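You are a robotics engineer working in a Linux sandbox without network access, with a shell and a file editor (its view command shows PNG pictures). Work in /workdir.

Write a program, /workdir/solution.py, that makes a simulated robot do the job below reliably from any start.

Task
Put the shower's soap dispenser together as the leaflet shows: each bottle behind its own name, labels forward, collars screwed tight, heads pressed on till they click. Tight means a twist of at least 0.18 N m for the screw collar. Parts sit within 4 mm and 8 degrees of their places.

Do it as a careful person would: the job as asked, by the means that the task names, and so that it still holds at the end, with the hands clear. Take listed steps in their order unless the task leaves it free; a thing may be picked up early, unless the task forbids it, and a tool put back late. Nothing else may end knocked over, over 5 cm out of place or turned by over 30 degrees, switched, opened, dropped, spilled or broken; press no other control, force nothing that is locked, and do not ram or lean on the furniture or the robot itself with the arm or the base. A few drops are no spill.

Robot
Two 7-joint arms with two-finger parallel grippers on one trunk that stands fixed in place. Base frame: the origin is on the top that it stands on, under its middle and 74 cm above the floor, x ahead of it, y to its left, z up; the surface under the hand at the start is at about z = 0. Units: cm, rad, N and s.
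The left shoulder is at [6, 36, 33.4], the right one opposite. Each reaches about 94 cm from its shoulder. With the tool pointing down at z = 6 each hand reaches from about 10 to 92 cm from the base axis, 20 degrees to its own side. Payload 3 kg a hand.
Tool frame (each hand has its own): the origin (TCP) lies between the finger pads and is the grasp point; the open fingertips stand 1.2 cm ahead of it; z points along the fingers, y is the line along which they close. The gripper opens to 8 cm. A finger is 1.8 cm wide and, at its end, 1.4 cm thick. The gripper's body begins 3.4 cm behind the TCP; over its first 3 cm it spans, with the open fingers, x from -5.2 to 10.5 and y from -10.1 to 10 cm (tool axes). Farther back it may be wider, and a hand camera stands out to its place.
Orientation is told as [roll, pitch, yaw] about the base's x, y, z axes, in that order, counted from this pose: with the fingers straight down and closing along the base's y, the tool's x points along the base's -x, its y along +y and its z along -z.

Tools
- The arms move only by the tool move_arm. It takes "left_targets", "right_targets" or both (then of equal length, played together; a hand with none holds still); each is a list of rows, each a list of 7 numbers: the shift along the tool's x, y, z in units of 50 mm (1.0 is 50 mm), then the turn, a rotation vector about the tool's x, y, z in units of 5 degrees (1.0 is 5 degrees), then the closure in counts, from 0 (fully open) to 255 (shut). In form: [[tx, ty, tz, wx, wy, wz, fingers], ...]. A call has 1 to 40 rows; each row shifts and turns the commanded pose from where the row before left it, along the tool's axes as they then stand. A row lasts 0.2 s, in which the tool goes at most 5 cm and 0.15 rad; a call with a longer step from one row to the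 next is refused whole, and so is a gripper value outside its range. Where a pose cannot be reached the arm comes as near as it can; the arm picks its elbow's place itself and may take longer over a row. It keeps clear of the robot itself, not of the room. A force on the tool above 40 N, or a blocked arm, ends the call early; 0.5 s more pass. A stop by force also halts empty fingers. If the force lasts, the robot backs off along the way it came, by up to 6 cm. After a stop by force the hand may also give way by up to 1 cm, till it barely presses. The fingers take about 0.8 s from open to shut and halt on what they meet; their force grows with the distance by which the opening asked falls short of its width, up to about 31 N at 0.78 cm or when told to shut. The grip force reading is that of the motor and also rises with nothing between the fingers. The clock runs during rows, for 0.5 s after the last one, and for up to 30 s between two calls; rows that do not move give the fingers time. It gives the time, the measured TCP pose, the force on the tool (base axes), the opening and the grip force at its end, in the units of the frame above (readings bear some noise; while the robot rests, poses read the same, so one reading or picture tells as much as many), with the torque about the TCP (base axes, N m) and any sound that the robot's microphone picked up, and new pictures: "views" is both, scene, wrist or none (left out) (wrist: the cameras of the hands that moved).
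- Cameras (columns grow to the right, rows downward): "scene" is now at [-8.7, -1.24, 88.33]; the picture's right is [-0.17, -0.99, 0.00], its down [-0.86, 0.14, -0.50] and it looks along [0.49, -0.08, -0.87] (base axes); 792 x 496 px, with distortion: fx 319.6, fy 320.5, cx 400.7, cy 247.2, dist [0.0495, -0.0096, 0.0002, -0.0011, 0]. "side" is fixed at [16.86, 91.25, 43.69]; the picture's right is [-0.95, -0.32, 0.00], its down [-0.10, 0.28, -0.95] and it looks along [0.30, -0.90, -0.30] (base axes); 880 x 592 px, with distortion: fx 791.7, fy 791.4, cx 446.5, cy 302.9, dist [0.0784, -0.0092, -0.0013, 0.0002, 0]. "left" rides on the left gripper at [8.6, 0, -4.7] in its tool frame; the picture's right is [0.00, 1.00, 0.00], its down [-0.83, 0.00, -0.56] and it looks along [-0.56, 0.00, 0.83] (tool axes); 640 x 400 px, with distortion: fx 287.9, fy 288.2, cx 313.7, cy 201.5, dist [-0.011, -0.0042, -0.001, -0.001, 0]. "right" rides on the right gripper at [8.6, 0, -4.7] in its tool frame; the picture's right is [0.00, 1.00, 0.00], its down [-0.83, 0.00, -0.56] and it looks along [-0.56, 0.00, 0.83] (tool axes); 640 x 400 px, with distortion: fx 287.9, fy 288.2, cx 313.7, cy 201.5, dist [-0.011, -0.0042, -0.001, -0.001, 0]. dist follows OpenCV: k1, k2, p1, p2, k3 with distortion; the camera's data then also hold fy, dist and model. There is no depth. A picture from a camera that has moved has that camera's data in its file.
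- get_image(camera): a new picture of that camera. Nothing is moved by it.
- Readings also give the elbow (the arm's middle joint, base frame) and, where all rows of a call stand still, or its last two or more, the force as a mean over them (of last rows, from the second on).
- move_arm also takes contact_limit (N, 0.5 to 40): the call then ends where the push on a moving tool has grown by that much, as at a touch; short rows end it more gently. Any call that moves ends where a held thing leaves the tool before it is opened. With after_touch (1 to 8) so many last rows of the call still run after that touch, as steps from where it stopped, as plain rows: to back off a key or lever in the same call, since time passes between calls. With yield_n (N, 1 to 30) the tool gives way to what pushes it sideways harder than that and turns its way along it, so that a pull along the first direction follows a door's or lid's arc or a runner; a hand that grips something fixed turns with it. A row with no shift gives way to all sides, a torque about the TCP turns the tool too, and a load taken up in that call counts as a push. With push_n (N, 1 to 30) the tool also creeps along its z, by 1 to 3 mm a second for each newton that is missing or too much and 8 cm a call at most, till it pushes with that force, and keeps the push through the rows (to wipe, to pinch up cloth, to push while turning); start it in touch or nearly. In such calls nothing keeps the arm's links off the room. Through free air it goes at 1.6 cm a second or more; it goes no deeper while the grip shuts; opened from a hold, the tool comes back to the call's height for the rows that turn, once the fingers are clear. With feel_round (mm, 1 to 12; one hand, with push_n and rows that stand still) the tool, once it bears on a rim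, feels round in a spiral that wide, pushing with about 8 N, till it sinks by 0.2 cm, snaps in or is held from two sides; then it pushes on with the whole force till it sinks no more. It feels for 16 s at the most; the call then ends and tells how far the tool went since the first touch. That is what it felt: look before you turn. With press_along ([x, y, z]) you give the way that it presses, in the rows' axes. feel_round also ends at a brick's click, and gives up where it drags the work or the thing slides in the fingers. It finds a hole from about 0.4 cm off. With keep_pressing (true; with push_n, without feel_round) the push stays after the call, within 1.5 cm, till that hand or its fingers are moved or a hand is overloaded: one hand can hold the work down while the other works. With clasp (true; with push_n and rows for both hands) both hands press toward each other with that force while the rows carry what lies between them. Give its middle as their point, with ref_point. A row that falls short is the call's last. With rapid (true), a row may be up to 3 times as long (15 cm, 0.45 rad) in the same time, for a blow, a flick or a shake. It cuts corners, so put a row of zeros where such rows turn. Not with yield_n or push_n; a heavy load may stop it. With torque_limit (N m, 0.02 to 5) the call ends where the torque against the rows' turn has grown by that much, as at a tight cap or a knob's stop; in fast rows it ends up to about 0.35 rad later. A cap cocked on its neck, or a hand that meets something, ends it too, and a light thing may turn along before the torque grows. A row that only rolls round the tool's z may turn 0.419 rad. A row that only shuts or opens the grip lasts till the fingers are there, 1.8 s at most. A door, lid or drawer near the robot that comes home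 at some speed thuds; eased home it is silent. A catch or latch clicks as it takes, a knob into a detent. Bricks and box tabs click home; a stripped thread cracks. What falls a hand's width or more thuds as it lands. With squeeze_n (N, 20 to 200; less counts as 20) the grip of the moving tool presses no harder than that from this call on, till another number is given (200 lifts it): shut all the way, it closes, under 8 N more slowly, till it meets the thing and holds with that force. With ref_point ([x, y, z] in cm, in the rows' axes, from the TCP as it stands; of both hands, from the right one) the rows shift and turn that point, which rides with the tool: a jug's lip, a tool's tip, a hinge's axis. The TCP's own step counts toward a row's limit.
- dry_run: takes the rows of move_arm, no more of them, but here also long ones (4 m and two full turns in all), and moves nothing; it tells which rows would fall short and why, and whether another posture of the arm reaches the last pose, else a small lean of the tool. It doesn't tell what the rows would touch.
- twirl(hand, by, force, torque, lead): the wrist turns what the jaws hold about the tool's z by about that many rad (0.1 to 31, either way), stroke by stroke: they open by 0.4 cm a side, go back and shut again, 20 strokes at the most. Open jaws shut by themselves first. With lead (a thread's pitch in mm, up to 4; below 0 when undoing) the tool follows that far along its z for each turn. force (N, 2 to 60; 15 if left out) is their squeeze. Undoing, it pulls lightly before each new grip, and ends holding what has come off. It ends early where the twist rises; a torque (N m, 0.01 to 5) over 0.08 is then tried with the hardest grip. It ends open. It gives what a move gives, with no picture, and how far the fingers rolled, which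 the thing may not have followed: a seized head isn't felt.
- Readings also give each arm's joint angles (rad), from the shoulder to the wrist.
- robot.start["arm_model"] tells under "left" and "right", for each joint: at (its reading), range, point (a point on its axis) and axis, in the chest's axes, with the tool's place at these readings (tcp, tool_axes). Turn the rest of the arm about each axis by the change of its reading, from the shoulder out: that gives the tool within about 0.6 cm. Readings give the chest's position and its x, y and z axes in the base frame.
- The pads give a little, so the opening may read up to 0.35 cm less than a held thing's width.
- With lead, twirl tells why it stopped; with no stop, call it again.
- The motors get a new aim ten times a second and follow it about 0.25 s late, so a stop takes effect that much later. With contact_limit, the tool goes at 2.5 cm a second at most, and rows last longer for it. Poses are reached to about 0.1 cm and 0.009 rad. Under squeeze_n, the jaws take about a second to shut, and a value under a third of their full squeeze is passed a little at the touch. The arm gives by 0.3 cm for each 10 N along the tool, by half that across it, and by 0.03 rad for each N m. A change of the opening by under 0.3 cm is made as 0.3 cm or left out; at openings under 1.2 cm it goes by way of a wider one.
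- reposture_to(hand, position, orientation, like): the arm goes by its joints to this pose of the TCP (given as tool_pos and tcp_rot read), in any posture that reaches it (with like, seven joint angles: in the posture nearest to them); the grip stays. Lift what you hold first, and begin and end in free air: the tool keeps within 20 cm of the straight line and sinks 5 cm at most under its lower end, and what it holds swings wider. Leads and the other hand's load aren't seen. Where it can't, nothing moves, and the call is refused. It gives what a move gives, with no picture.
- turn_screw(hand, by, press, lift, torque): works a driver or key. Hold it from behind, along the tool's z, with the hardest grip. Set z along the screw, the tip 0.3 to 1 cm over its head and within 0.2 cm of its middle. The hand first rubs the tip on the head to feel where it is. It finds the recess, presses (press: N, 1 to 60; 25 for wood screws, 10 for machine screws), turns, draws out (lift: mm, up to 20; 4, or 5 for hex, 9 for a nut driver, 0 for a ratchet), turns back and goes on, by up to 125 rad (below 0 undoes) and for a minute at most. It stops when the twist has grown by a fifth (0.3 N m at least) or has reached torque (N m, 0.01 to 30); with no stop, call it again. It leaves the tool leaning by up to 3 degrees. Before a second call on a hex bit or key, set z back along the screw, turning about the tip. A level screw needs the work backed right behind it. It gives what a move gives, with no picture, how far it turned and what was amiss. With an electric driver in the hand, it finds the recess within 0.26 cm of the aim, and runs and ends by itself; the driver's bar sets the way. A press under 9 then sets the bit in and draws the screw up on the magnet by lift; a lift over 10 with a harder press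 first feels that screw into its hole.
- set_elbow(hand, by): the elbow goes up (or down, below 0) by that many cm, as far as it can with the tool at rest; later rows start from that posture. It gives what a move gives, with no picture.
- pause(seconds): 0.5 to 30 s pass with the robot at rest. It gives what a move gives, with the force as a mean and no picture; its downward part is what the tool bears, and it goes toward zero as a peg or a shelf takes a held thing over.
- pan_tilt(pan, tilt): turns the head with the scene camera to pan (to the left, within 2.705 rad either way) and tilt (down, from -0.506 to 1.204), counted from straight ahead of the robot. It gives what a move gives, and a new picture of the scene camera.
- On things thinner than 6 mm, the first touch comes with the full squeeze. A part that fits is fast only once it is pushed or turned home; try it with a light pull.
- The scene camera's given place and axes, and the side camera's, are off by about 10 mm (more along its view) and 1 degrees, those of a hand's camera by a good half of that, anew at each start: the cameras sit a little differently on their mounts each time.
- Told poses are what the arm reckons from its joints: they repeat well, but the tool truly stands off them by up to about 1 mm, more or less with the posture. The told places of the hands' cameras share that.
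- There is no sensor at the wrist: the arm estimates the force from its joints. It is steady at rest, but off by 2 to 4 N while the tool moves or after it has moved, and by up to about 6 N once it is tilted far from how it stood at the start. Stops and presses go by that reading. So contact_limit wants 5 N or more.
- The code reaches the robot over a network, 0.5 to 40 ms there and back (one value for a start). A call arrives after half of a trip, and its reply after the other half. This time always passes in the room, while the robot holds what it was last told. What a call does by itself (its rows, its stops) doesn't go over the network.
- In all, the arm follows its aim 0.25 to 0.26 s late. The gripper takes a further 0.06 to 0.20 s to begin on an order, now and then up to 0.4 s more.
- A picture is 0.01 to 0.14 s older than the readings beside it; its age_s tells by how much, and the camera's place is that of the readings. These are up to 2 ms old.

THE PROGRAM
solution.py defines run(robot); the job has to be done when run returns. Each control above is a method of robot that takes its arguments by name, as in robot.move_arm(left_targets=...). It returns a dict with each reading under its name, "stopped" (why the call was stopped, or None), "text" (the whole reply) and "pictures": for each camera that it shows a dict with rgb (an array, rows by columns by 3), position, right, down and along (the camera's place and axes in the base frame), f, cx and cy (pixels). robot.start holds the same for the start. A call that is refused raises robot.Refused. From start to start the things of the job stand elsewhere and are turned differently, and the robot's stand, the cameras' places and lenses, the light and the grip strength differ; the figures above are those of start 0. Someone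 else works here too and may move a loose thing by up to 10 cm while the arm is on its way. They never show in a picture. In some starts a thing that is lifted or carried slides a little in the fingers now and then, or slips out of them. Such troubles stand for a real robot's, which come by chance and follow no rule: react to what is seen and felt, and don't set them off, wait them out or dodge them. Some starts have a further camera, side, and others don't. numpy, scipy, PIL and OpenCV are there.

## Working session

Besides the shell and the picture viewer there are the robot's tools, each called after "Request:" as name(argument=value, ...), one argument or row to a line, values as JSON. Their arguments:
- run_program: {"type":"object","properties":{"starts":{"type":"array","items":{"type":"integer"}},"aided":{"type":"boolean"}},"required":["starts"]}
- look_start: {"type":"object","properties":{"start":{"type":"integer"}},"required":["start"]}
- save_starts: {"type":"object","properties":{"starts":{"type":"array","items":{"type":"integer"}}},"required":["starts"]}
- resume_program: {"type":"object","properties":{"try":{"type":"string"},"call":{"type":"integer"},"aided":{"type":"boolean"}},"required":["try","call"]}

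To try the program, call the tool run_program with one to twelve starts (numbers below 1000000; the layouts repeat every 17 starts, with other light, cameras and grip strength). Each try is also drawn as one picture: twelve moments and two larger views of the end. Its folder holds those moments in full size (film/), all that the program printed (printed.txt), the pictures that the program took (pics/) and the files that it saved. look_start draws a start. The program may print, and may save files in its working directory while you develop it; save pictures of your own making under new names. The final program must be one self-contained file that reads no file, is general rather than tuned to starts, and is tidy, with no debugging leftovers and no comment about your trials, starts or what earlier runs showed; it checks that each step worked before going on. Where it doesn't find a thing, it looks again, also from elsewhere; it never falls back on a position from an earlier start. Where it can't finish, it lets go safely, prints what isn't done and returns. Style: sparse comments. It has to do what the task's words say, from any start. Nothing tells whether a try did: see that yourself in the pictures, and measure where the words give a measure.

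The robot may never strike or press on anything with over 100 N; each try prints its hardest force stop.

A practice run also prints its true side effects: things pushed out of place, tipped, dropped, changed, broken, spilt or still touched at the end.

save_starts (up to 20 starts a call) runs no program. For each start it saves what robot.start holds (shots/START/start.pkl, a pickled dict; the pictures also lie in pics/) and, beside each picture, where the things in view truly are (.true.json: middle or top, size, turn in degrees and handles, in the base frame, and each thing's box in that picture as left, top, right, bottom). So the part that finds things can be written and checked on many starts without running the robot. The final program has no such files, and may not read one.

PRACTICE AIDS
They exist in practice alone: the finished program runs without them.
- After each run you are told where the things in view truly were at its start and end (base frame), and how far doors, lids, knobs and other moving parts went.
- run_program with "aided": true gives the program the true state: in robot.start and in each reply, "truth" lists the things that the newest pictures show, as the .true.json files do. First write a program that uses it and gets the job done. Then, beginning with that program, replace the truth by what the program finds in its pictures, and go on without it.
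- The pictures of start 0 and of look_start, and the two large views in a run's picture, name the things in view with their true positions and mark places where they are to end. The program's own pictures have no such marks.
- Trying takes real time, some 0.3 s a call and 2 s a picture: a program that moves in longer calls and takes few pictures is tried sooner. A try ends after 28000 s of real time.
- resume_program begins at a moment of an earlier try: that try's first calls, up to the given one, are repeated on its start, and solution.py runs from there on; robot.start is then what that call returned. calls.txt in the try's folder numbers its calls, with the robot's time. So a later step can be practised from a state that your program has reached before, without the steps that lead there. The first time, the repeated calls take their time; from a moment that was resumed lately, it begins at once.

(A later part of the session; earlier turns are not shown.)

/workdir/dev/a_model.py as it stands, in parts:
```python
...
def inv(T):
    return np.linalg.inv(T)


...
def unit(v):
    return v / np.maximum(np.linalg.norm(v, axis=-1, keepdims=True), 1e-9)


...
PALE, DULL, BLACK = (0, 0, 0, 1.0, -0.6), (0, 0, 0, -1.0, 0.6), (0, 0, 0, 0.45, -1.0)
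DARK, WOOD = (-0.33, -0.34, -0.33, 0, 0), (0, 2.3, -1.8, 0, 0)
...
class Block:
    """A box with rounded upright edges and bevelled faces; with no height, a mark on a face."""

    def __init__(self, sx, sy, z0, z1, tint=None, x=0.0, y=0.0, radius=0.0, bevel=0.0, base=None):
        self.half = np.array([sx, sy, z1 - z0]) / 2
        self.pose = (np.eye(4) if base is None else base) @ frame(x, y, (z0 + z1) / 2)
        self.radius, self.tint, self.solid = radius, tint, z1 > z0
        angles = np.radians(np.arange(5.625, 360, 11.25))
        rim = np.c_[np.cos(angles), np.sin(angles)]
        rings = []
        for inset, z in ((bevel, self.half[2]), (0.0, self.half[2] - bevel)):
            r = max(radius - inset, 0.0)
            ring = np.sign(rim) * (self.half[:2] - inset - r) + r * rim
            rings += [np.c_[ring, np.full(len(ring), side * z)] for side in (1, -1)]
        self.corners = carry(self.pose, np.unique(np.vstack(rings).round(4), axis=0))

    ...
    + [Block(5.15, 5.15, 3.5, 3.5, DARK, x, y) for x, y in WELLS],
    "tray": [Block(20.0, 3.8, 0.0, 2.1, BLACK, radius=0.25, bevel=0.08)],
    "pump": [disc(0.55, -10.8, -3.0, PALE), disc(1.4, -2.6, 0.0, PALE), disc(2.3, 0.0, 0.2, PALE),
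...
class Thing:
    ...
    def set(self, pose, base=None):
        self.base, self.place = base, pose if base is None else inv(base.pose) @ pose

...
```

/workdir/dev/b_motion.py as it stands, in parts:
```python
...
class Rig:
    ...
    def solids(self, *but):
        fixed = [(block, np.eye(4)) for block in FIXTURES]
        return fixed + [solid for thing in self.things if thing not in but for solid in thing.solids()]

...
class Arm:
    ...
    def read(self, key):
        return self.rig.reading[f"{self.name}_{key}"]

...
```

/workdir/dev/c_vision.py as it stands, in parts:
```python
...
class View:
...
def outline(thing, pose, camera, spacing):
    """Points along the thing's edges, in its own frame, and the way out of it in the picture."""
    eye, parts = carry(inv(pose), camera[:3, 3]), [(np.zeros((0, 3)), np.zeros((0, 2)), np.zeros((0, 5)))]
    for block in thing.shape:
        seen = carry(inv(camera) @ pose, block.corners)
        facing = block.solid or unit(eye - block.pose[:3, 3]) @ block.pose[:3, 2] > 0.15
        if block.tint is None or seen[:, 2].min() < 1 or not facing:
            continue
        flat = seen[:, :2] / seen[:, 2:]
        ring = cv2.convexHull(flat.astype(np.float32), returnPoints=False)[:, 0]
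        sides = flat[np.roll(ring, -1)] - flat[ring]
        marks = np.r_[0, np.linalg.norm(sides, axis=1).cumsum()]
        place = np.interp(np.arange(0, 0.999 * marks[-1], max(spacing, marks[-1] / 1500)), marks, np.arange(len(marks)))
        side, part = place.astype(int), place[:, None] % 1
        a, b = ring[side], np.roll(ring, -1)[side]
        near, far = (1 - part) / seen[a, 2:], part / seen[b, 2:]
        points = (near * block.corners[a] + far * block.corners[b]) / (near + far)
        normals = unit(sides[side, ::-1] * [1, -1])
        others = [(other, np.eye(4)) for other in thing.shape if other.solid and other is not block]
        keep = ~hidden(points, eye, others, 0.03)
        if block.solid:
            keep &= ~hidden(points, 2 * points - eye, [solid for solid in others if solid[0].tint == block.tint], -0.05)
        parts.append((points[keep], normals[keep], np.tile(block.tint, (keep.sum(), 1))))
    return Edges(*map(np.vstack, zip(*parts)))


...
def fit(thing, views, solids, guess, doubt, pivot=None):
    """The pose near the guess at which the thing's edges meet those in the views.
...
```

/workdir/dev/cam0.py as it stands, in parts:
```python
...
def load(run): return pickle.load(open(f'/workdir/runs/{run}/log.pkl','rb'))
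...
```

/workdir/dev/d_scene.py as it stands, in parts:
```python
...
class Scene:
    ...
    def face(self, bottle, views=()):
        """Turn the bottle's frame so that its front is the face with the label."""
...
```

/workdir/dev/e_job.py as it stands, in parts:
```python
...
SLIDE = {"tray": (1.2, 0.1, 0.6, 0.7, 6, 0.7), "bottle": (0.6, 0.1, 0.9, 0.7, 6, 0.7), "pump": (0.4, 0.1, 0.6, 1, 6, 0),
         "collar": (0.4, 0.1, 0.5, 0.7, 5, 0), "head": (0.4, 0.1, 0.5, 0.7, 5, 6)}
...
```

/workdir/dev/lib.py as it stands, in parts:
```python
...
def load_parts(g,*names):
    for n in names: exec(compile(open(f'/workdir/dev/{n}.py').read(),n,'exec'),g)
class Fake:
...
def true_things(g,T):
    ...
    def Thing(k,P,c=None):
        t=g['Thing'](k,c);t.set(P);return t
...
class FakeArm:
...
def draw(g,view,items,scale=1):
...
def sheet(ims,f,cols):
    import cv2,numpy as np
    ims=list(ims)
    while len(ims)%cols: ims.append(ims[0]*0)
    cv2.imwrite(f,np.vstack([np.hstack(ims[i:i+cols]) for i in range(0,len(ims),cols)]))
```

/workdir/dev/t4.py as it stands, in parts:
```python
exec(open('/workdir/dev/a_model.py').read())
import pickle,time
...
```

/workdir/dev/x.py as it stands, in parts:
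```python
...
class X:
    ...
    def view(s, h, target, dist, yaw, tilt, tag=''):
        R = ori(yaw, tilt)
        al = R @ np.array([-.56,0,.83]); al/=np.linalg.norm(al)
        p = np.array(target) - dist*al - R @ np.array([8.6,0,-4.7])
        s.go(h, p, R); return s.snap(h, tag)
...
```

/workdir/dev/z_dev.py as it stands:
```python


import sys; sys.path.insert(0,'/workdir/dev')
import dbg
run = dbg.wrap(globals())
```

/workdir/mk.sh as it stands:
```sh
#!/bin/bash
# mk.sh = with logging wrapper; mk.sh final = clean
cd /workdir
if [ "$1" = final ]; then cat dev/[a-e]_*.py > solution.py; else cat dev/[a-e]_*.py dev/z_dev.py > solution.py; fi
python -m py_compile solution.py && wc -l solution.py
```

Request:
run_program(
  starts=[1,2,3,4,5,6],
  aided=true,
)

```text
start 1: the program ran to its end; ended at 181 s after 105 calls; force stops 0; side effects: none; picture: runs/012_start1/film.png
truly, at the start (base frame, cm): dispenser caddy middle [58.0, 5.6, 1.8], turned 179.0 degrees; drip tray middle [15.8, 4.4, 1.1], turned 80.0 degrees; green dispenser bottle middle [26.1, 30.4, 6.1], turned -93.0 degrees; dip pump middle [48.1, -14.0, 8.8], turned -62.0 degrees; orange dispenser bottle middle [37.2, 37.5, 6.1], turned -14.0 degrees; dip pump middle [50.9, -19.3, 8.8], turned -62.0 degrees; blue dispenser bottle middle [36.8, 22.7, 6.1], turned 96.0 degrees; dip pump middle [53.7, -24.7, 8.8], turned -62.0 degrees; screw collar middle [26.9, 2.0, 1.0], turned 118.0 degrees; pump head middle [31.4, -4.2, 1.1], turned -114.0 degrees; screw collar middle [37.9, -12.4, 1.0], turned 99.0 degrees; pump head middle [27.6, -10.4, 1.1], turned -71.0 degrees; screw collar middle [34.6, -22.7, 1.0], turned 60.0 degrees; pump head middle [15.5, -11.3,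 1.1], turned -123.0 degrees; leaflet middle [62.1, 39.5, 13.3], turned -91.0 degrees; pump stand middle [50.9, -19.3, 6.1], turned -62.0 degrees
truly, at the end (base frame, cm): dispenser caddy middle [58.0, 5.6, 1.8], turned 179.0 degrees; drip tray middle [58.0, 9.0, 3.9], turned 179.0 degrees; green dispenser bottle middle [26.1, 30.4, 6.1], turned -93.0 degrees; dip pump middle [48.1, -14.0, 8.8], turned -62.0 degrees; orange dispenser bottle middle [37.2, 37.5, 6.1], turned -14.0 degrees; dip pump middle [50.9, -19.3, 8.8], turned -62.0 degrees; blue dispenser bottle middle [36.8, 22.7, 6.1], turned 96.0 degrees; dip pump middle [53.7, -24.7, 8.8], turned -62.0 degrees; screw collar middle [26.9, 2.0, 1.0], turned 118.0 degrees; pump head middle [31.4, -4.2, 1.1], turned -114.0 degrees; screw collar middle [37.9, -12.4, 1.0], turned 99.0 degrees; pump head middle [27.6, -10.4, 1.1], turned -71.0 degrees; screw collar middle [34.6, -22.7, 1.0], turned 60.0 degrees; pump head middle [15.5, -11.3, 1.1], turned -123.0 degrees; leaflet middle [62.1, 39.5, 13.3], turned -91.0 degrees
the right hand did not get where it was to go
the right hand did not get where it was to go
the right hand did not get where it was to go
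the right hand did not get where it was to go
the right hand did not get where it was to go
the right hand did not get where it was to go
the right hand did not get where it was to go
the right hand did not get where it was to go
the right hand did not get where it was to go
the right hand did not get where it was to go
the right hand did not get where it was to go
the right hand did not get where it was to go
the right hand did not get where it was to go
the right hand did not get where it was to go
the right hand did not get where it was to go
Not done: the green bottle could not be put in its place

start 2: the program ran to its end; ended at 866 s after 425 calls; force stops 0; side effects: none; picture: runs/012_start2/film.png
truly, at the start (base frame, cm): dispenser caddy middle [46.0, -17.8, 1.8], turned 177.0 degrees; drip tray middle [19.0, -18.7, 1.1], turned 26.0 degrees; green dispenser bottle middle [44.7, 18.5, 6.1], turned -61.0 degrees; dip pump middle [46.0, -40.2, 8.8], turned -81.0 degrees; orange dispenser bottle middle [27.0, -3.0, 6.1], turned 32.0 degrees; dip pump middle [47.0, -46.2, 8.8], turned -81.0 degrees; blue dispenser bottle middle [31.5, 11.8, 6.1], turned 172.0 degrees; dip pump middle [47.9, -52.1, 8.8], turned -81.0 degrees; screw collar middle [33.1, -32.2, 1.0], turned 90.0 degrees; pump head middle [22.9, -33.6, 1.1], turned -64.0 degrees; screw collar middle [39.0, -31.5, 1.0], turned 75.0 degrees; pump head middle [25.9, -41.4, 1.1], turned 91.0 degrees; screw collar middle [34.0, -49.9, 1.0], turned 81.0 degrees; pump head middle [33.5, -43.4, 1.1], turned -72.0 degrees; pump stand middle [47.0, -46.2, 6.1], turned -81.0 degrees; leaflet middle [62.8, 15.9, 13.3], turned -100.0 degrees
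truly, at the end (base frame, cm): dispenser caddy middle [46.0, -17.8, 1.8], turned 177.0 degrees; drip tray middle [46.3, -14.5, 3.9], turned -3.0 degrees; green dispenser bottle middle [53.6, -21.0, 7.1], turned 177.0 degrees; dip pump middle [38.0, -20.1, 9.8], turned -51.0 degrees; orange dispenser bottle middle [45.8, -20.5, 7.1], turned 176.0 degrees; dip pump middle [45.7, -20.5, 9.8], turned -50.0 degrees; blue dispenser bottle middle [38.0, -20.1, 7.1], turned 176.0 degrees; dip pump middle [53.6, -20.9, 9.8], turned -45.0 degrees; screw collar middle [53.6, -21.0, 12.8], turned 153.0 degrees; pump head middle [22.9, -33.6, 1.1], turned -64.0 degrees; screw collar middle [45.8, -20.5, 12.8], turned 110.0 degrees; pump head middle [25.9, -41.4, 1.1], turned 91.0 degrees; screw collar middle [38.0, -20.1, 12.8], turned 162.0 degrees; pump head middle [53.7, -19.5, 17.6], turned 177.0 degrees; pump stand middle [47.0, -46.2, 6.1], turned -81.0 degrees
/workdir/dev/dbg.py:54: RuntimeWarning: invalid value encountered in arccos
  patch(Job,'take',lambda s,t,p:f"{t.name} {p.arm.name} cost {p.cost:.1f} at {t.pose[:3,3].round(1)} lean {np.degrees(np.arccos(-(t.pose@p.grasp)[2,2])):.0f} final {p.final}")
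the collar does not go into its place
None 18.326 14.14 [ 0.408  0.962  0.689  1.293 -0.62   1.105 -3.283]
the collar does not go into its place
None 17.977 14.03 [ 0.243  0.021  0.129  2.627 -0.012  0.511  1.607]
None 18.675 14.16 [ 0.297  0.757  0.869  1.796 -0.721  0.944 -3.311]
the left hand did not get where it was to go
the left hand did not get where it was to go
the left hand did not get where it was to go
the left hand did not get where it was to go
the left hand did not get where it was to go
the left hand did not get where it was to go
the left hand did not get where it was to go
the left hand did not get where it was to go
the left hand did not get where it was to go
the left hand did not get where it was to go
the left hand did not get where it was to go
the left hand did not get where it was to go
Not done: the head could not be put in its place

start 3: the program ran to its end; ended at 465 s after 304 calls; force stops 0; side effects: pump collar1 is still touched; picture: runs/012_start3/film.png
truly, at the start (base frame, cm): dispenser caddy middle [44.6, 0.2, 1.8], turned -9.0 degrees; drip tray middle [15.7, 8.3, 1.1], turned -133.0 degrees; green dispenser bottle middle [38.8, 35.8, 6.1], turned -146.0 degrees; dip pump middle [41.1, -13.8, 8.8], turned -90.0 degrees; orange dispenser bottle middle [31.1, 25.2, 6.1], turned -65.0 degrees; dip pump middle [41.1, -19.8, 8.8], turned -90.0 degrees; blue dispenser bottle middle [42.4, 23.7, 6.1], turned -84.0 degrees; dip pump middle [41.1, -25.8, 8.8], turned -90.0 degrees; screw collar middle [26.9, -3.7, 1.0], turned 87.0 degrees; pump head middle [16.8, -4.8, 1.1], turned -70.0 degrees; screw collar middle [27.0, -11.4, 1.0], turned 87.0 degrees; pump head middle [13.5, -13.5, 1.1], turned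 -105.0 degrees; screw collar middle [28.8, -24.9, 1.0], turned 61.0 degrees; pump head middle [11.7, -18.2, 1.1], turned -87.0 degrees; leaflet middle [60.3, 35.9, 13.3], turned -82.0 degrees; pump stand middle [41.1, -19.8, 6.1], turned -90.0 degrees
truly, at the end (base frame, cm): dispenser caddy middle [44.6, 0.2, 1.8], turned -9.0 degrees; drip tray middle [44.2, -3.2, 3.9], turned 171.0 degrees; green dispenser bottle middle [37.1, 4.1, 15.2], turned -9.0 degrees; dip pump middle [52.6, 1.8, 9.8], turned -69.0 degrees; orange dispenser bottle middle [45.0, 2.9, 7.1], turned -8.0 degrees; dip pump middle [45.0, 2.9, 9.8], turned -67.0 degrees; blue dispenser bottle middle [52.7, 1.8, 7.1], turned -8.0 degrees; dip pump middle [37.1, 4.1, 17.9], turned -75.0 degrees; screw collar middle [26.9, -3.7, 1.0], turned 87.0 degrees; pump head middle [16.8, -4.8, 1.1], turned -70.0 degrees; screw collar middle [37.1, 4.1, 21.7], turned 80.0 degrees; pump head middle [13.5, -13.5, 1.1], turned -105.0 degrees; screw collar middle [28.8, -24.9, 1.0], turned 61.0 degrees; pump head middle [11.7, -18.2, 1.1], turned -87.0 degrees; pump stand middle [41.1, -19.8, 6.1], turned -90.0 degrees; leaflet middle [60.3, 35.9, 13.3], turned -82.0 degrees
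/workdir/dev/dbg.py:54: RuntimeWarning: invalid value encountered in arccos
  patch(Job,'take',lambda s,t,p:f"{t.name} {p.arm.name} cost {p.cost:.1f} at {t.pose[:3,3].round(1)} lean {np.degrees(np.arccos(-(t.pose@p.grasp)[2,2])):.0f} final {p.final}")
the collar is not where it was
the collar does not go into its place
the collar does not go into its place
the collar does not go into its place
the collar does not go into its place
the collar does not go into its place
the collar does not go into its place
Not done: the collar does not go into its place

start 4: the program ran to its end; ended at 158 s after 103 calls; force stops 0; side effects: pump tray is still touched; picture: runs/012_start4/film.png
truly, at the start (base frame, cm): dispenser caddy middle [39.5, -15.0, 1.8], turned -90.0 degrees; drip tray middle [25.7, -17.1, 1.1], turned 86.0 degrees; green dispenser bottle middle [44.6, 14.6, 6.1], turned 123.0 degrees; dip pump middle [50.2, -35.8, 8.8], turned -95.0 degrees; orange dispenser bottle middle [36.4, 14.7, 6.1], turned -99.0 degrees; dip pump middle [49.7, -41.8, 8.8], turned -95.0 degrees; blue dispenser bottle middle [31.9, 5.4, 6.1], turned -58.0 degrees; dip pump middle [49.2, -47.8, 8.8], turned -95.0 degrees; screw collar middle [32.8, -31.9, 1.0], turned -3.0 degrees; pump head middle [21.5, -31.6, 1.1], turned -119.0 degrees; screw collar middle [40.7, -37.2, 1.0], turned 98.0 degrees; pump head middle [26.5, -37.4, 1.1], turned -73.0 degrees; screw collar middle [38.5, -44.1, 1.0], turned 94.0 degrees; pump head middle [26.7, -47.0, 1.1], turned -93.0 degrees; leaflet middle [64.4, 1.1, 13.3], turned -100.0 degrees; pump stand middle [49.7, -41.8, 6.1], turned -95.0 degrees
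truly, at the end (base frame, cm): dispenser caddy middle [39.5, -15.0, 1.8], turned -90.0 degrees; drip tray middle [36.3, -14.7, 7.3], turned 90.0 degrees; green dispenser bottle middle [44.6, 14.6, 6.1], turned 123.0 degrees; dip pump middle [50.2, -35.8, 8.8], turned -95.0 degrees; orange dispenser bottle middle [36.4, 14.7, 6.1], turned -99.0 degrees; dip pump middle [49.7, -41.8, 8.8], turned -95.0 degrees; blue dispenser bottle middle [31.9, 5.4, 6.1], turned -58.0 degrees; dip pump middle [49.2, -47.8, 8.8], turned -95.0 degrees; screw collar middle [32.8, -31.9, 1.0], turned -3.0 degrees; pump head middle [21.5, -31.6, 1.1], turned -119.0 degrees; screw collar middle [40.7, -37.2, 1.0], turned 98.0 degrees; pump head middle [26.5, -37.4, 1.1], turned -73.0 degrees; screw collar middle [38.5, -44.1, 1.0], turned 94.0 degrees; pump head middle [26.7, -47.0, 1.1], turned -93.0 degrees; leaflet middle [64.4, 1.1, 13.3], turned -100.0 degrees; pump stand middle [49.7, -41.8, 6.1], turned -95.0 degrees
the tray does not go into its place
the tray does not go into its place
the tray does not go into its place
the tray does not go into its place
the tray does not go into its place
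the tray does not go into its place
Not done: the tray does not go into its place

start 5: the program ran to its end; ended at 601 s after 318 calls; force stops 0; side effects: pump collar2 is still touched; picture: runs/012_start5/film.png
truly, at the start (base frame, cm): dispenser caddy middle [44.9, -17.0, 1.8], turned -176.0 degrees; drip tray middle [26.8, -4.5, 1.1], turned 173.0 degrees; green dispenser bottle middle [40.4, 25.9, 6.1], turned -100.0 degrees; dip pump middle [43.0, -35.3, 8.8], turned -79.0 degrees; orange dispenser bottle middle [22.8, 7.3, 6.1], turned -112.0 degrees; dip pump middle [44.2, -41.2, 8.8], turned -79.0 degrees; blue dispenser bottle middle [33.2, 15.5, 6.1], turned -134.0 degrees; dip pump middle [45.4, -47.1, 8.8], turned -79.0 degrees; screw collar middle [27.1, -18.4, 1.0], turned 115.0 degrees; pump head middle [17.4, -21.5, 1.1], turned -83.0 degrees; screw collar middle [34.3, -33.2, 1.0], turned 106.0 degrees; pump head middle [21.0, -26.6, 1.1], turned -113.0 degrees; screw collar middle [32.4, -43.1, 1.0], turned 82.0 degrees; pump head middle [25.2, -42.7, 1.1], turned -97.0 degrees; leaflet middle [66.3, 17.6, 13.3], turned -82.0 degrees; pump stand middle [44.2, -41.2, 6.1], turned -79.0 degrees
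truly, at the end (base frame, cm): dispenser caddy middle [44.9, -17.0, 1.8], turned -176.0 degrees; drip tray middle [44.8, -13.6, 3.9], turned -176.0 degrees; green dispenser bottle middle [52.9, -19.3, 7.1], turned -178.0 degrees; dip pump middle [37.4, -20.3, 9.8], turned -57.0 degrees; orange dispenser bottle middle [45.1, -19.8, 7.1], turned -177.0 degrees; dip pump middle [45.1, -19.9, 9.8], turned -39.0 degrees; blue dispenser bottle middle [37.3, -20.3, 7.1], turned -175.0 degrees; dip pump middle [53.0, -19.2, 9.8], turned -44.0 degrees; screw collar middle [52.9, -19.3, 12.8], turned 145.0 degrees; pump head middle [17.4, -21.5, 1.1], turned -83.0 degrees; screw collar middle [45.1, -19.8, 12.8], turned 143.0 degrees; pump head middle [21.0, -26.6, 1.1], turned -113.0 degrees; screw collar middle [32.2, -43.0, 19.0], turned 82.0 degrees; pump head middle [25.2, -42.7, 1.1], turned -97.0 degrees; pump stand middle [44.2, -41.2, 6.1], turned -79.0 degrees
/workdir/dev/dbg.py:54: RuntimeWarning: invalid value encountered in arccos
  patch(Job,'take',lambda s,t,p:f"{t.name} {p.arm.name} cost {p.cost:.1f} at {t.pose[:3,3].round(1)} lean {np.degrees(np.arccos(-(t.pose@p.grasp)[2,2])):.0f} final {p.final}")
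None 18.675 14.15 [ 0.33   0.918  0.74   1.414 -0.66   1.063 -3.337]
the collar does not go into its place
None 18.5 14.27 [ 0.311  0.813  0.799  1.641 -0.689  0.99  -3.288]
no clear way for the left arm
no clear way for the left arm
no clear way for the left arm
no clear way for the left arm
no clear way for the left arm
no clear way for the left arm
Not done: the collar does not go into its place

start 6: the program ran to its end; ended at 565 s after 336 calls; force stops 0; side effects: pump collar1 is still touched; picture: runs/012_start6/film.png
truly, at the start (base frame, cm): dispenser caddy middle [47.1, -8.7, 1.8], turned -91.0 degrees; drip tray middle [27.8, -12.8, 1.1], turned -115.0 degrees; green dispenser bottle middle [49.0, 17.8, 6.1], turned 107.0 degrees; dip pump middle [45.4, -33.4, 8.8], turned -60.0 degrees; orange dispenser bottle middle [27.1, 12.4, 6.1], turned -88.0 degrees; dip pump middle [48.3, -38.6, 8.8], turned -60.0 degrees; blue dispenser bottle middle [33.5, 4.7, 6.1], turned 173.0 degrees; dip pump middle [51.3, -43.8, 8.8], turned -60.0 degrees; screw collar middle [32.3, -28.5, 1.0], turned 94.0 degrees; pump head middle [22.0, -25.8, 1.1], turned -87.0 degrees; screw collar middle [34.9, -36.7, 1.0], turned 78.0 degrees; pump head middle [25.2, -30.8, 1.1], turned -63.0 degrees; screw collar middle [33.2, -45.4, 1.0], turned 109.0 degrees; pump head middle [26.7, -41.5, 1.1], turned -105.0 degrees; leaflet middle [69.1, 12.9, 13.3], turned -93.0 degrees; pump stand middle [48.3, -38.6, 6.1], turned -60.0 degrees
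truly, at the end (base frame, cm): dispenser caddy middle [47.1, -8.7, 1.8], turned -91.0 degrees; drip tray middle [43.8, -7.1, 4.3], turned -91.0 degrees; green dispenser bottle middle [50.1, -1.0, 7.1], turned -93.0 degrees; dip pump middle [49.8, -16.4, 9.8], turned -46.0 degrees; orange dispenser bottle middle [49.8, -8.8, 7.1], turned -91.0 degrees; dip pump middle [49.7, -8.9, 9.8], turned -28.0 degrees; blue dispenser bottle middle [49.7, -16.5, 7.1], turned -91.0 degrees; dip pump middle [50.1, -1.0, 9.8], turned -10.0 degrees; screw collar middle [50.1, -1.0, 12.7], turned 115.0 degrees; pump head middle [22.0, -25.8, 1.1], turned -87.0 degrees; screw collar middle [49.8, -8.9, 19.8], turned 109.0 degrees; pump head middle [25.2, -30.8, 1.1], turned -63.0 degrees; screw collar middle [33.2, -45.4, 1.0], turned 109.0 degrees; pump head middle [26.7, -41.5, 1.1], turned -105.0 degrees; leaflet middle [69.1, 12.9, 13.3], turned -93.0 degrees; pump stand middle [48.3, -38.6, 6.1], turned -61.0 degrees
/workdir/dev/dbg.py:54: RuntimeWarning: invalid value encountered in arccos
  patch(Job,'take',lambda s,t,p:f"{t.name} {p.arm.name} cost {p.cost:.1f} at {t.pose[:3,3].round(1)} lean {np.degrees(np.arccos(-(t.pose@p.grasp)[2,2])):.0f} final {p.final}")
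None 19.024 14.22 [-0.197  0.565  0.915  2.1   -0.634  0.78  -3.526]
the collar does not go into its place
the collar does not go into its place
the collar does not go into its place
the collar does not go into its place
the collar does not go into its place
the collar does not go into its place
Not done: the collar does not go into its place
```

```bash
cd /workdir; for s in 1 2; do echo == $s; grep -v "follow\|see_" runs/012_start$s/log.txt | cut -c1-250 | tail -n 12; done; echo; tail -n 12 runs/012_start1/calls.txt | cut -c1-250
```

```text
== 1
[ 175.9 c99] PRINT the right hand did not get where it was to go
[ 175.9 c99] > take green bottle right cost 3.7 at [26.1 30.4  0. ] lean 15 final True
[ 175.9 c100] REFUSED reposture_to it found no way there; nothing moved
[ 177.7 c101] PRINT the right hand did not get where it was to go
[ 177.7 c101] > take green bottle right cost 3.7 at [26.1 30.4  0. ] lean 15 final True
[ 177.7 c102] REFUSED reposture_to it found no way there; nothing moved
[ 179.4 c103] PRINT the right hand did not get where it was to go
[ 179.4 c103] > take green bottle right cost 3.7 at [26.1 30.4  0. ] lean 15 final True
[ 179.4 c104] REFUSED reposture_to it found no way there; nothing moved
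[ 181.2 c105] PRINT the right hand did not get where it was to go
[ 181.2 c105] PRINT Not done: the green bottle could not be put in its place
[ 181.2 c105] cpu 34
== 2
[ 835.6 c410] > take head left cost 4.2 at [ 24.1 -32.9   0. ] lean 15 final True
[ 841.7 c413] PRINT the left hand did not get where it was to go
[ 841.7 c413] > take head left cost 4.2 at [ 24.1 -32.9   0. ] lean 15 final True
[ 847.8 c416] PRINT the left hand did not get where it was to go
[ 847.8 c416] > take head left cost 4.2 at [ 24.1 -32.9   0. ] lean 15 final True
[ 853.9 c419] PRINT the left hand did not get where it was to go
[ 853.9 c419] > take head left cost 4.2 at [ 24.1 -32.9   0. ] lean 15 final True
[ 860.0 c422] PRINT the left hand did not get where it was to go
[ 860.0 c422] > take head left cost 4.2 at [ 24.1 -32.9   0. ] lean 15 final True
[ 866.2 c425] PRINT the left hand did not get where it was to go
[ 866.2 c425] PRINT Not done: the head could not be put in its place
[ 866.2 c425] cpu 96

79 161.6 s move_arm
80 163.4 s move_arm
81 165.2 s move_arm
82 167.0 s move_arm
83 168.8 s move_arm
84 170.5 s move_arm
85 172.3 s move_arm
86 174.1 s move_arm
87 175.9 s move_arm
88 177.7 s move_arm
89 179.4 s move_arm
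90 181.2 s move_arm
```

```bash
cd /workdir && grep -v "follow\|see_" runs/012_start1/log.txt | cut -c1-200 | head -n 14; echo; grep -v "follow\|see_" runs/012_start2/log.txt | cut -c1-220 | sed -n '/screw/,$p' | tail -n 38 | head -n 16
```

```text
[  21.6 c13] > search 4 views ['leaflet']
[  59.5 c29] > search 10 views ['leaflet', 'stand', 'green bottle', 'orange bottle', 'blue bottle', 'tray', 'pump', 'pump', 'pump', 'collar', 'collar', 'collar', 'head', 'head', 'head']
[  89.2 c38] REFUSED reposture_to it found no way there; nothing moved
[  95.7 c41] PRINT the right hand did not get where it was to go
[  95.7 c42] REFUSED reposture_to it found no way there; nothing moved
[  97.4 c43] PRINT the right hand did not get where it was to go
[  99.9 c45] REFUSED reposture_to it found no way there; nothing moved
[ 101.7 c47] PRINT the right hand did not get where it was to go
[ 110.5 c50] > take tray right cost 6.1 at [15.7  4.3  0. ] lean 0 final True
[ 129.4 c63] > put 
[ 146.5 c73]    move_arm right stopped: stopped in row 6 (right hand): the force on the tool changed by as much as was asked; the commanded pose now l heard: None [53.22, 9.17, 5.14] [-0.1, -1.2, 2.1]
[ 147.4 c74] > release tcp z 5.14 over seat -0.05
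[ 149.5 c76] > take green bottle right cost 3.7 at [26.1 30.4  0. ] lean 15 final True
[ 151.9 c78] REFUSED reposture_to it found no way there; nothing moved

[ 607.4 c314] PRINT None 17.977 14.03 [ 0.243  0.021  0.129  2.627 -0.012  0.511  1.607]
[ 608.5 c315] > take collar right cost 3.7 at [ 34.  -50.1   0. ] lean 15 final True
[ 630.2 c328] > put 
[ 647.5 c338]    move_arm right stopped: stopped in row 13 (right hand): the force on the tool changed by as much as was asked; the commanded pose now  heard: None [37.88, -20.09, 14.35] [-0.6, -0.2, -0.2] 3.29
[ 648.4 c339] > release tcp z 14.35 over seat 0.11
[ 650.5 c341] > screw 
[ 737.6 c354] PRINT None 18.675 14.16 [ 0.297  0.757  0.869  1.796 -0.721  0.944 -3.311]
[ 738.5 c355] > take head right cost 5.7 at [ 34.9 -43.    0. ] lean 0 final True
[ 762.0 c370] > put 
[ 775.9 c379]    move_arm right stopped: stopped in row 6 (right hand): the force on the tool changed by as much as was asked; the commanded pose now l heard: None [53.69, -21.06, 18.52] [0.1, 0.3, -1.3] 2.1
[ 778.6 c382]    move_arm right stopped: None heard: snap [53.75, -20.98, 17.97] [-0.3, -0.7, 12.8] 2.1
[ 780.6 c384] > release tcp z 17.97 over seat 0.11
[ 782.6 c386] > take head left cost 4.2 at [ 24.1 -32.9   0. ] lean 15 final True
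[ 799.0 c392] PRINT the left hand did not get where it was to go
[ 799.0 c392] > take head left cost 4.2 at [ 24.1 -32.9   0. ] lean 15 final True
[ 805.0 c395] PRINT the left hand did not get where it was to go
```

```bash
cd /workdir && sed -n '/take collar/,$p' runs/012_start6/log.txt | sed 's/stopped: stopped in//; s/the force on the tool changed.*heard/touch/' | cut -c1-150 | grep -v "follow caddy" | head -n 42; echo; sed -n '/put/,$p' runs/012_start4/log.txt | sed 's/stopped: stopped in//; s/the force on the tool changed.*heard/touch/' | cut -c1-150 | head -n 16
```

```text
[ 334.6 c210] > take collar left cost 2.2 at [ 32.3 -28.4   0. ] lean 0 final True
[ 352.9 c218]     v54 follow collar s1.00 n60 moved 0.09/0.0 err 0.08 0.09 0.00 yaw 0.0 tilt 0/0.0
[ 357.1 c222]     v55 follow collar s0.99 n101 moved 0.10/0.0 err 0.18 0.11 0.00 yaw 0.0 tilt 0/0.0
[ 361.8 c226] > put 
[ 367.5 c230]     v56 see_part pump s0.56 n63 moved 0.27/0.0 err -0.02 0.07 -0.00 yaw 0.5 tilt 0/0.0
[ 367.5 c230]     v56 see_hold collar s0.51 n113 moved 0.09/0.4 err 0.08 0.10 0.13 yaw -0.3 tilt 0/0.3
[ 369.5 c232]     v57 see_part pump s0.57 n64 moved 0.07/0.0 err -0.05 0.09 -0.00 yaw 0.3 tilt 0/0.0
[ 369.5 c232]     v57 see_hold collar s0.51 n113 moved 0.05/0.1 err 0.05 0.16 0.08 yaw -0.4 tilt 0/0.2
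[ 371.4 c234]     v58 see_part pump s0.58 n62 moved 0.02/0.0 err -0.04 0.08 -0.00 yaw 0.3 tilt 0/0.0
[ 371.4 c234]     v58 see_hold collar s0.51 n113 moved 0.05/0.1 err 0.07 0.12 0.10 yaw 0.3 tilt 0/0.2
[ 375.6 c236]    move_arm left  row 13 (left hand): touch: None [50.1, -0.98, 14.49] [1.0, -1.3, 0.7] 3.26
[ 376.5 c237]     v59 see_hold collar s0.61 n85 moved 0.02/0.2 err 0.05 0.21 0.10 yaw 0.3 tilt 1/0.4
[ 376.5 c237] > release tcp z 14.49 over seat 0.10
[ 378.7 c239] > screw 
[ 384.3 c243]     v60 see_part collar s0.85 n63 moved 0.15/0.0 err 0.08 -0.09 -0.00 yaw -0.4 tilt 0/0.0
[ 386.6 c245]     v61 see_part collar s0.89 n73 moved 0.02/0.0 err 0.09 -0.10 -0.00 yaw -0.4 tilt 0/0.0
[ 457.3 c249] PRINT None 19.024 14.22 [-0.197  0.565  0.915  2.1   -0.634  0.78  -3.526]
[ 458.2 c250] > take collar left cost 2.8 at [ 35.  -36.7   0. ] lean 0 final True
[ 472.6 c256]     v62 follow collar s1.00 n64 moved 0.07/0.0 err 0.01 0.04 0.00 yaw 0.0 tilt 0/0.0
[ 476.7 c260]     v63 follow collar s0.94 n101 moved 0.12/0.0 err 0.10 0.12 0.00 yaw 0.0 tilt 0/0.0
[ 481.4 c264] > put 
[ 487.5 c268]     v64 see_part pump s0.65 n66 moved 0.17/0.0 err 0.03 0.16 -0.00 yaw 0.4 tilt 0/0.0
[ 487.5 c268]     v64 see_hold collar s0.60 n114 moved 0.10/0.3 err 0.08 0.10 0.03 yaw -0.4 tilt 0/0.2
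[ 489.3 c270]     v65 see_part pump s0.65 n66 moved 0.01/0.0 err 0.02 0.16 -0.00 yaw 0.3 tilt 0/0.0
[ 489.3 c270]     v65 see_hold collar s0.59 n114 moved 0.01/0.0 err 0.08 0.11 0.03 yaw -0.4 tilt 0/0.2
[ 491.2 c272]     v66 see_part pump s0.61 n64 moved 0.01/0.0 err 0.00 0.15 -0.00 yaw 0.3 tilt 0/0.0
[ 491.2 c272]     v66 see_hold collar s0.55 n114 moved 0.03/0.0 err 0.15 0.13 0.11 yaw 0.1 tilt 1/0.3
[ 495.2 c274]    move_arm left  row 13 (left hand): touch: None [49.92, -8.86, 14.81] [1.5, -0.8, -0.9] 3.33
[ 496.1 c275]     v67 see_hold collar s0.61 n84 moved 0.01/0.0 err 0.08 0.10 0.06 yaw 0.1 tilt 1/0.2
[ 496.1 c275] PRINT the collar does not go into its place
[ 500.9 c280]     v68 see_part pump s0.67 n66 moved 0.04/0.0 err 0.09 0.14 -0.00 yaw 0.3 tilt 0/0.0
[ 500.9 c280]     v68 see_hold collar s0.60 n115 moved 0.05/0.6 err 0.09 0.13 0.09 yaw -0.4 tilt 0/0.7
[ 502.8 c282]     v69 see_part pump s0.66 n65 moved 0.01/0.0 err 0.07 0.11 -0.00 yaw 0.4 tilt 0/0.0
[ 502.8 c282]     v69 see_hold collar s0.55 n114 moved 0.05/0.1 err 0.16 0.11 0.09 yaw -0.4 tilt 0/0.0
[ 504.7 c284]     v70 see_part pump s0.66 n64 moved 0.01/0.0 err 0.06 0.12 -0.00 yaw 0.4 tilt 0/0.0
[ 504.7 c284]     v70 see_hold collar s0.54 n114 moved 0.05/0.1 err 0.15 0.12 0.08 yaw 0.1 tilt 0/0.1
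[ 508.7 c286]    move_arm left  row 13 (left hand): touch: None [49.88, -8.85, 14.87] [0.7, -1.3, -1.2] 3.33
[ 509.6 c287]     v71 see_hold collar s0.61 n85 moved 0.04/0.2 err 0.11 0.11 -0.03 yaw 0.1 tilt 0/0.3
[ 509.6 c287] PRINT the collar does not go into its place
[ 514.4 c292]     v72 see_part pump s0.66 n65 moved 0.01/0.0 err 0.07 0.13 -0.00 yaw 0.4 tilt 0/0.0
[ 514.4 c292]     v72 see_hold collar s0.58 n115 moved 0.04/0.5 err 0.08 0.12 0.07 yaw -0.4 tilt 0/0.6
[ 516.3 c294]     v73 see_part pump s0.65 n64 moved 0.02/0.0 err 0.05 0.12 -0.00 yaw 0.3 tilt 0/0.0

[  88.3 c37] > put 
[  91.4 c40]     v12 follow caddy s0.96 n444 moved 0.04/0.1 err 0.14 0.03 0.00 yaw -0.0 tilt 0/0.0
[  91.4 c40]     v12 see_hold tray s0.73 n220 moved 0.33/0.9 err -0.03 -0.27 -0.33 yaw 0.4 tilt 0/0.9
[  93.7 c42]     v13 follow caddy s0.94 n535 moved 0.03/0.0 err 0.12 0.00 0.00 yaw -0.0 tilt 0/0.0
[  93.7 c42]     v13 see_hold tray s0.75 n221 moved 0.04/0.2 err -0.07 -0.34 -0.16 yaw 0.0 tilt 1/0.3
[  96.0 c44]     v14 follow caddy s0.87 n639 moved 0.06/0.0 err 0.18 0.01 0.00 yaw -0.0 tilt 0/0.0
[  96.0 c44]     v14 see_hold tray s0.76 n220 moved 0.02/0.1 err 0.01 -0.28 -0.17 yaw 0.0 tilt 1/0.1
[  98.7 c46]    move_arm left  row 6 (left hand): touch: None [36.36, -11.74, 5.96] [1.1, -0.4, -1.3] 3.72
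[  99.6 c47]     v15 see_hold tray s0.69 n219 moved 0.03/0.2 err -0.02 -0.33 -0.19 yaw 0.0 tilt 1/0.1
[  99.6 c47] PRINT the tray does not go into its place
[ 103.2 c51]     v16 follow caddy s0.95 n447 moved 0.07/0.0 err 0.11 0.04 0.00 yaw -0.0 tilt 0/0.0
[ 103.2 c51]     v16 see_hold tray s0.78 n224 moved 0.17/0.1 err -0.05 -0.18 -0.24 yaw 0.0 tilt 1/0.1
[ 105.3 c53]     v17 follow caddy s0.94 n507 moved 0.05/0.0 err 0.15 0.01 0.00 yaw -0.0 tilt 0/0.0
[ 105.3 c53]     v17 see_hold tray s0.74 n219 moved 0.16/0.1 err -0.08 -0.31 -0.22 yaw -0.0 tilt 1/0.3
[ 107.6 c55]     v18 follow caddy s0.84 n640 moved 0.03/0.0 err 0.17 -0.02 0.00 yaw -0.1 tilt 0/0.0
[ 107.6 c55]     v18 see_hold tray s0.74 n221 moved 0.02/0.1 err -0.09 -0.31 -0.18 yaw 0.0 tilt 0/0.4
```

```bash
cd /workdir/dev && cat > show.py <<'E'
"""show.py run:view[:x,y,w,h] ... -> v/a.png with the fits of that look"""
from lib import *
load_parts(globals(),'a_model','b_motion','c_vision','d_scene','e_job')
_L={}
def look(run,n):
    if run not in _L: _L[run]=pickle.load(open(glob.glob(f'/workdir/runs/{run}/log.pkl')[0],'rb'))
    e=_L[run][n];a=FakeArm(e['hand']);a.fix=e['fix'];a.width=e['reply'][e['hand']+'_width'];v=View(e['pic'],a);T=[]
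    for k,c,p,b in e['things']:
        t=Thing(k,c);t.set(p);t.b=b;T.append(t)
    return v,T,e
def mine(T,kind,colour,pose):
    return min((t for t in T if t.kind==kind and t.colour==colour and t.pose is not None),key=lambda t:np.linalg.norm((t.pose-pose)[:3,3]))
if __name__=='__main__':
    ims=[]
    for a in sys.argv[1:]:
        run,n,*box=a.split(':');v,T,e=look(run,int(n));items=[]
        for k,c,guess,doubt,pivot,pose,score in e['fits']:
            t=mine(T,k,c,guess);items.append((t,pose,[s for u in T if u is not t for s in u.solids()]))
        x,y,w=map(int,box[0].split(',')) if box else (0,0,640);sc=max(1,round(640/w))
        im=draw(globals(),v,items,sc)[y*sc:(y+w*5//8)*sc,x*sc:(x+w)*sc];ims.append(cv2.resize(im,(640,400)))
    sheet(ims,'/workdir/v/a.png',2 if len(ims)<5 else 3)
E
cd /workdir; f(){ sed 's/stopped: stopped in//; s/the force on the tool changed.*heard/touch/' | cut -c1-150; }; sed -n '/take tray/,/release/p' runs/012_start6/log.txt | f | grep -v "follow caddy"; sed -n '/take collar/,$p' runs/012_start3/log.txt | f | grep -v "follow caddy" | sed -n '8,22p'; cd dev; python show.py 012_start4:14 012_start6:15 012_start6:66:160,200,320 012_start6:67:160,200,320
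```

```text
[  86.6 c32] > take tray left cost 3.5 at [ 27.8 -12.7   0. ] lean 0 final True
[  91.0 c35]     v12 follow tray s0.73 n184 moved 0.26/0.4 err 0.07 -0.12 0.00 yaw 0.9 tilt 0/0.0
[  95.0 c39]     v13 follow tray s0.80 n237 moved 0.05/0.6 err 0.01 -0.11 0.00 yaw 0.3 tilt 0/0.0
[ 100.3 c43] > put 
[ 103.5 c46]     v14 see_hold tray s0.74 n225 moved 0.04/0.5 err 0.06 -0.04 0.05 yaw 0.3 tilt 0/0.3
[ 105.5 c48]     v15 see_hold tray s0.74 n225 moved 0.06/0.1 err 0.06 -0.03 0.11 yaw 0.3 tilt 1/0.3
[ 107.7 c50]     v16 see_hold tray s0.76 n178 moved 1.58/0.2 err 0.01 -1.57 -0.36 yaw -0.3 tilt 1/0.5
[ 110.4 c52]    move_arm left  row 6 (left hand): touch: None [43.85, -4.19, 5.87] [1.2, -1.5, 1.0] 3.71
[ 111.3 c53]     v17 see_hold tray s0.77 n177 moved 0.03/0.2 err -0.06 -1.52 -0.40 yaw -0.4 tilt 0/0.6
[ 111.3 c53] > release tcp z 5.88 over seat 0.30
[ 377.5 c232] > put 
[ 383.0 c236]     v57 see_part pump s0.88 n75 moved 0.20/0.0 err 0.11 0.01 -0.00 yaw 0.2 tilt 0/0.0
[ 383.0 c236]     v57 see_hold collar s0.50 n101 moved 0.14/0.1 err 0.15 0.00 0.09 yaw 0.1 tilt 0/0.2
[ 385.2 c238]     v58 see_part pump s0.86 n80 moved 0.01/0.0 err 0.09 0.03 -0.00 yaw 0.3 tilt 0/0.0
[ 385.2 c238]     v58 see_hold collar s0.50 n101 moved 0.05/0.1 err 0.11 0.02 0.13 yaw 0.1 tilt 0/0.2
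[ 387.4 c240]     v59 see_part pump s0.85 n78 moved 0.01/0.0 err 0.09 -0.01 -0.00 yaw 0.2 tilt 0/0.0
[ 387.4 c240]     v59 see_hold collar s0.50 n101 moved 0.05/0.1 err 0.10 -0.02 0.14 yaw -0.2 tilt 0/0.3
[ 391.8 c242]    move_arm left  row 13 (left hand): touch: None [37.41, 3.96, 14.86] [0.7, 2.0, -1.3] 3.29
[ 392.8 c243]     v60 see_hold collar s0.51 n74 moved 0.06/0.9 err 0.16 0.07 0.19 yaw 0.2 tilt 1/1.3
[ 392.8 c243] PRINT the collar does not go into its place
[ 397.8 c248]     v61 see_part pump s0.87 n77 moved 0.03/0.0 err 0.08 -0.00 -0.00 yaw 0.2 tilt 0/0.0
[ 397.8 c248]     v61 see_hold collar s0.50 n100 moved 0.05/0.2 err 0.17 0.03 0.11 yaw 0.2 tilt 1/0.6
[ 400.0 c250]     v62 see_part pump s0.89 n78 moved 0.01/0.0 err 0.09 0.03 -0.00 yaw 0.2 tilt 0/0.0
[ 400.0 c250]     v62 see_hold collar s0.50 n100 moved 0.03/0.0 err 0.11 0.03 0.12 yaw 0.3 tilt 0/0.4
[ 402.2 c252]     v63 see_part pump s0.79 n78 moved 0.01/0.0 err 0.06 0.01 -0.00 yaw 0.3 tilt 0/0.0
```

View /workdir/v/a.png

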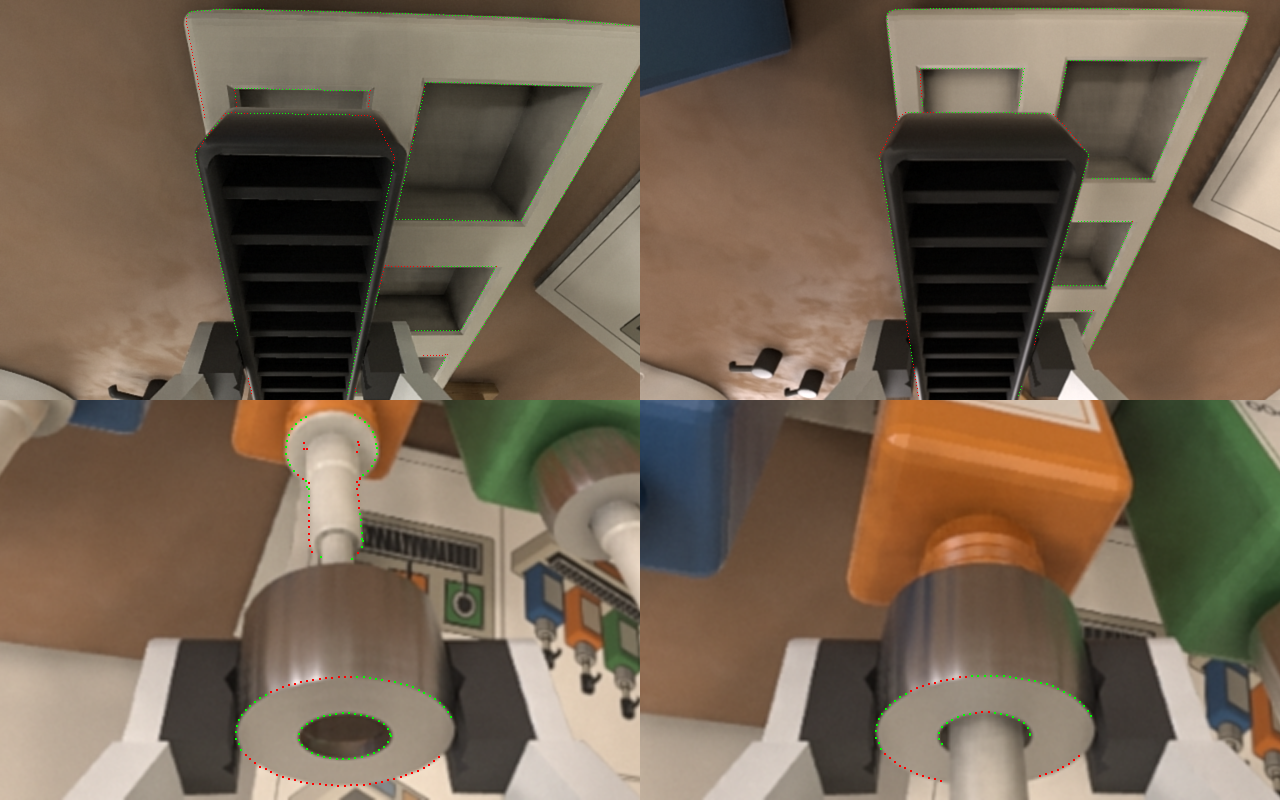

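```bash
cd /workdir/dev && python - <<'E'
import re
s=open('a_model.py').read()
s=s.replace("radius=0.0, bevel=0.0, base=None):","radius=0.0, bevel=0.0, base=None, within=99.0):")
s=s.replace("self.radius, self.tint, self.solid = radius, tint, z1 > z0","self.radius, self.tint, self.solid, self.within = radius, tint, z1 > z0, within")
s=s.replace('''"tray": [Block(20.0, 3.8, 0.0, 2.1, BLACK, radius=0.25, bevel=0.08)],''','''"tray": [Block(20.0, 3.8, 0.0, 2.1, BLACK, radius=0.25, bevel=0.08), Block(19.45, 3.25, 2.1, 2.1, DARK, within=17.0)],''')
s=s.replace('with no height, a mark on a face."""','with no height, a mark on a face, seen within that range."""')
open('a_model.py','w').write(s)
s=open('c_vision.py').read()
s=s.replace("        facing = block.solid or unit(eye - block.pose[:3, 3]) @ block.pose[:3, 2] > 0.15\n",
"        way = eye - block.pose[:3, 3]\n        facing = block.solid or (unit(way) @ block.pose[:3, 2] > 0.15 and np.linalg.norm(way) < block.within)\n")
open('c_vision.py','w').write(s)
E
cat > t14.py <<'E'
from show import *
np.set_printoptions(precision=2,suppress=True,linewidth=170)
kind=sys.argv[1];ims=[]
for run in sorted(os.path.basename(d) for d in glob.glob('/workdir/runs/01[12]_*')):
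    look(run,0);res=[]
    for n,e in enumerate(_L[run]):
        for k,c,guess,doubt,pivot,pose,score in e['fits']:
            if k==kind and pivot is not None and len(res)<4:
                v,T,_=look(run,n);t=mine(T,k,c,guess);so=[s for u in T if u is not t for s in u.solids()]
                tr=mine(true_things(globals(),e['reply']['truth']),k,c,guess)
                r=fit(t,[v],so,guess,SLIDE[k],pivot);d=inv(pivot)[:3,:3]@(r.pose-tr.pose)[:3,3];res.append(f"{d} {r.score:.2f}")
                if len(res)==3: ims.append(draw(globals(),v,[(t,r.pose,so)]))
    print(run,*res)
sheet(ims[:6],'/workdir/v/a.png',3)
E
python t14.py tray
```

```text
Traceback (most recent call last):
  File "/workdir/dev/t14.py", line 6, in <module>
    for n,e in enumerate(_L[run]):
                         ^^
NameError: name '_L' is not defined
```

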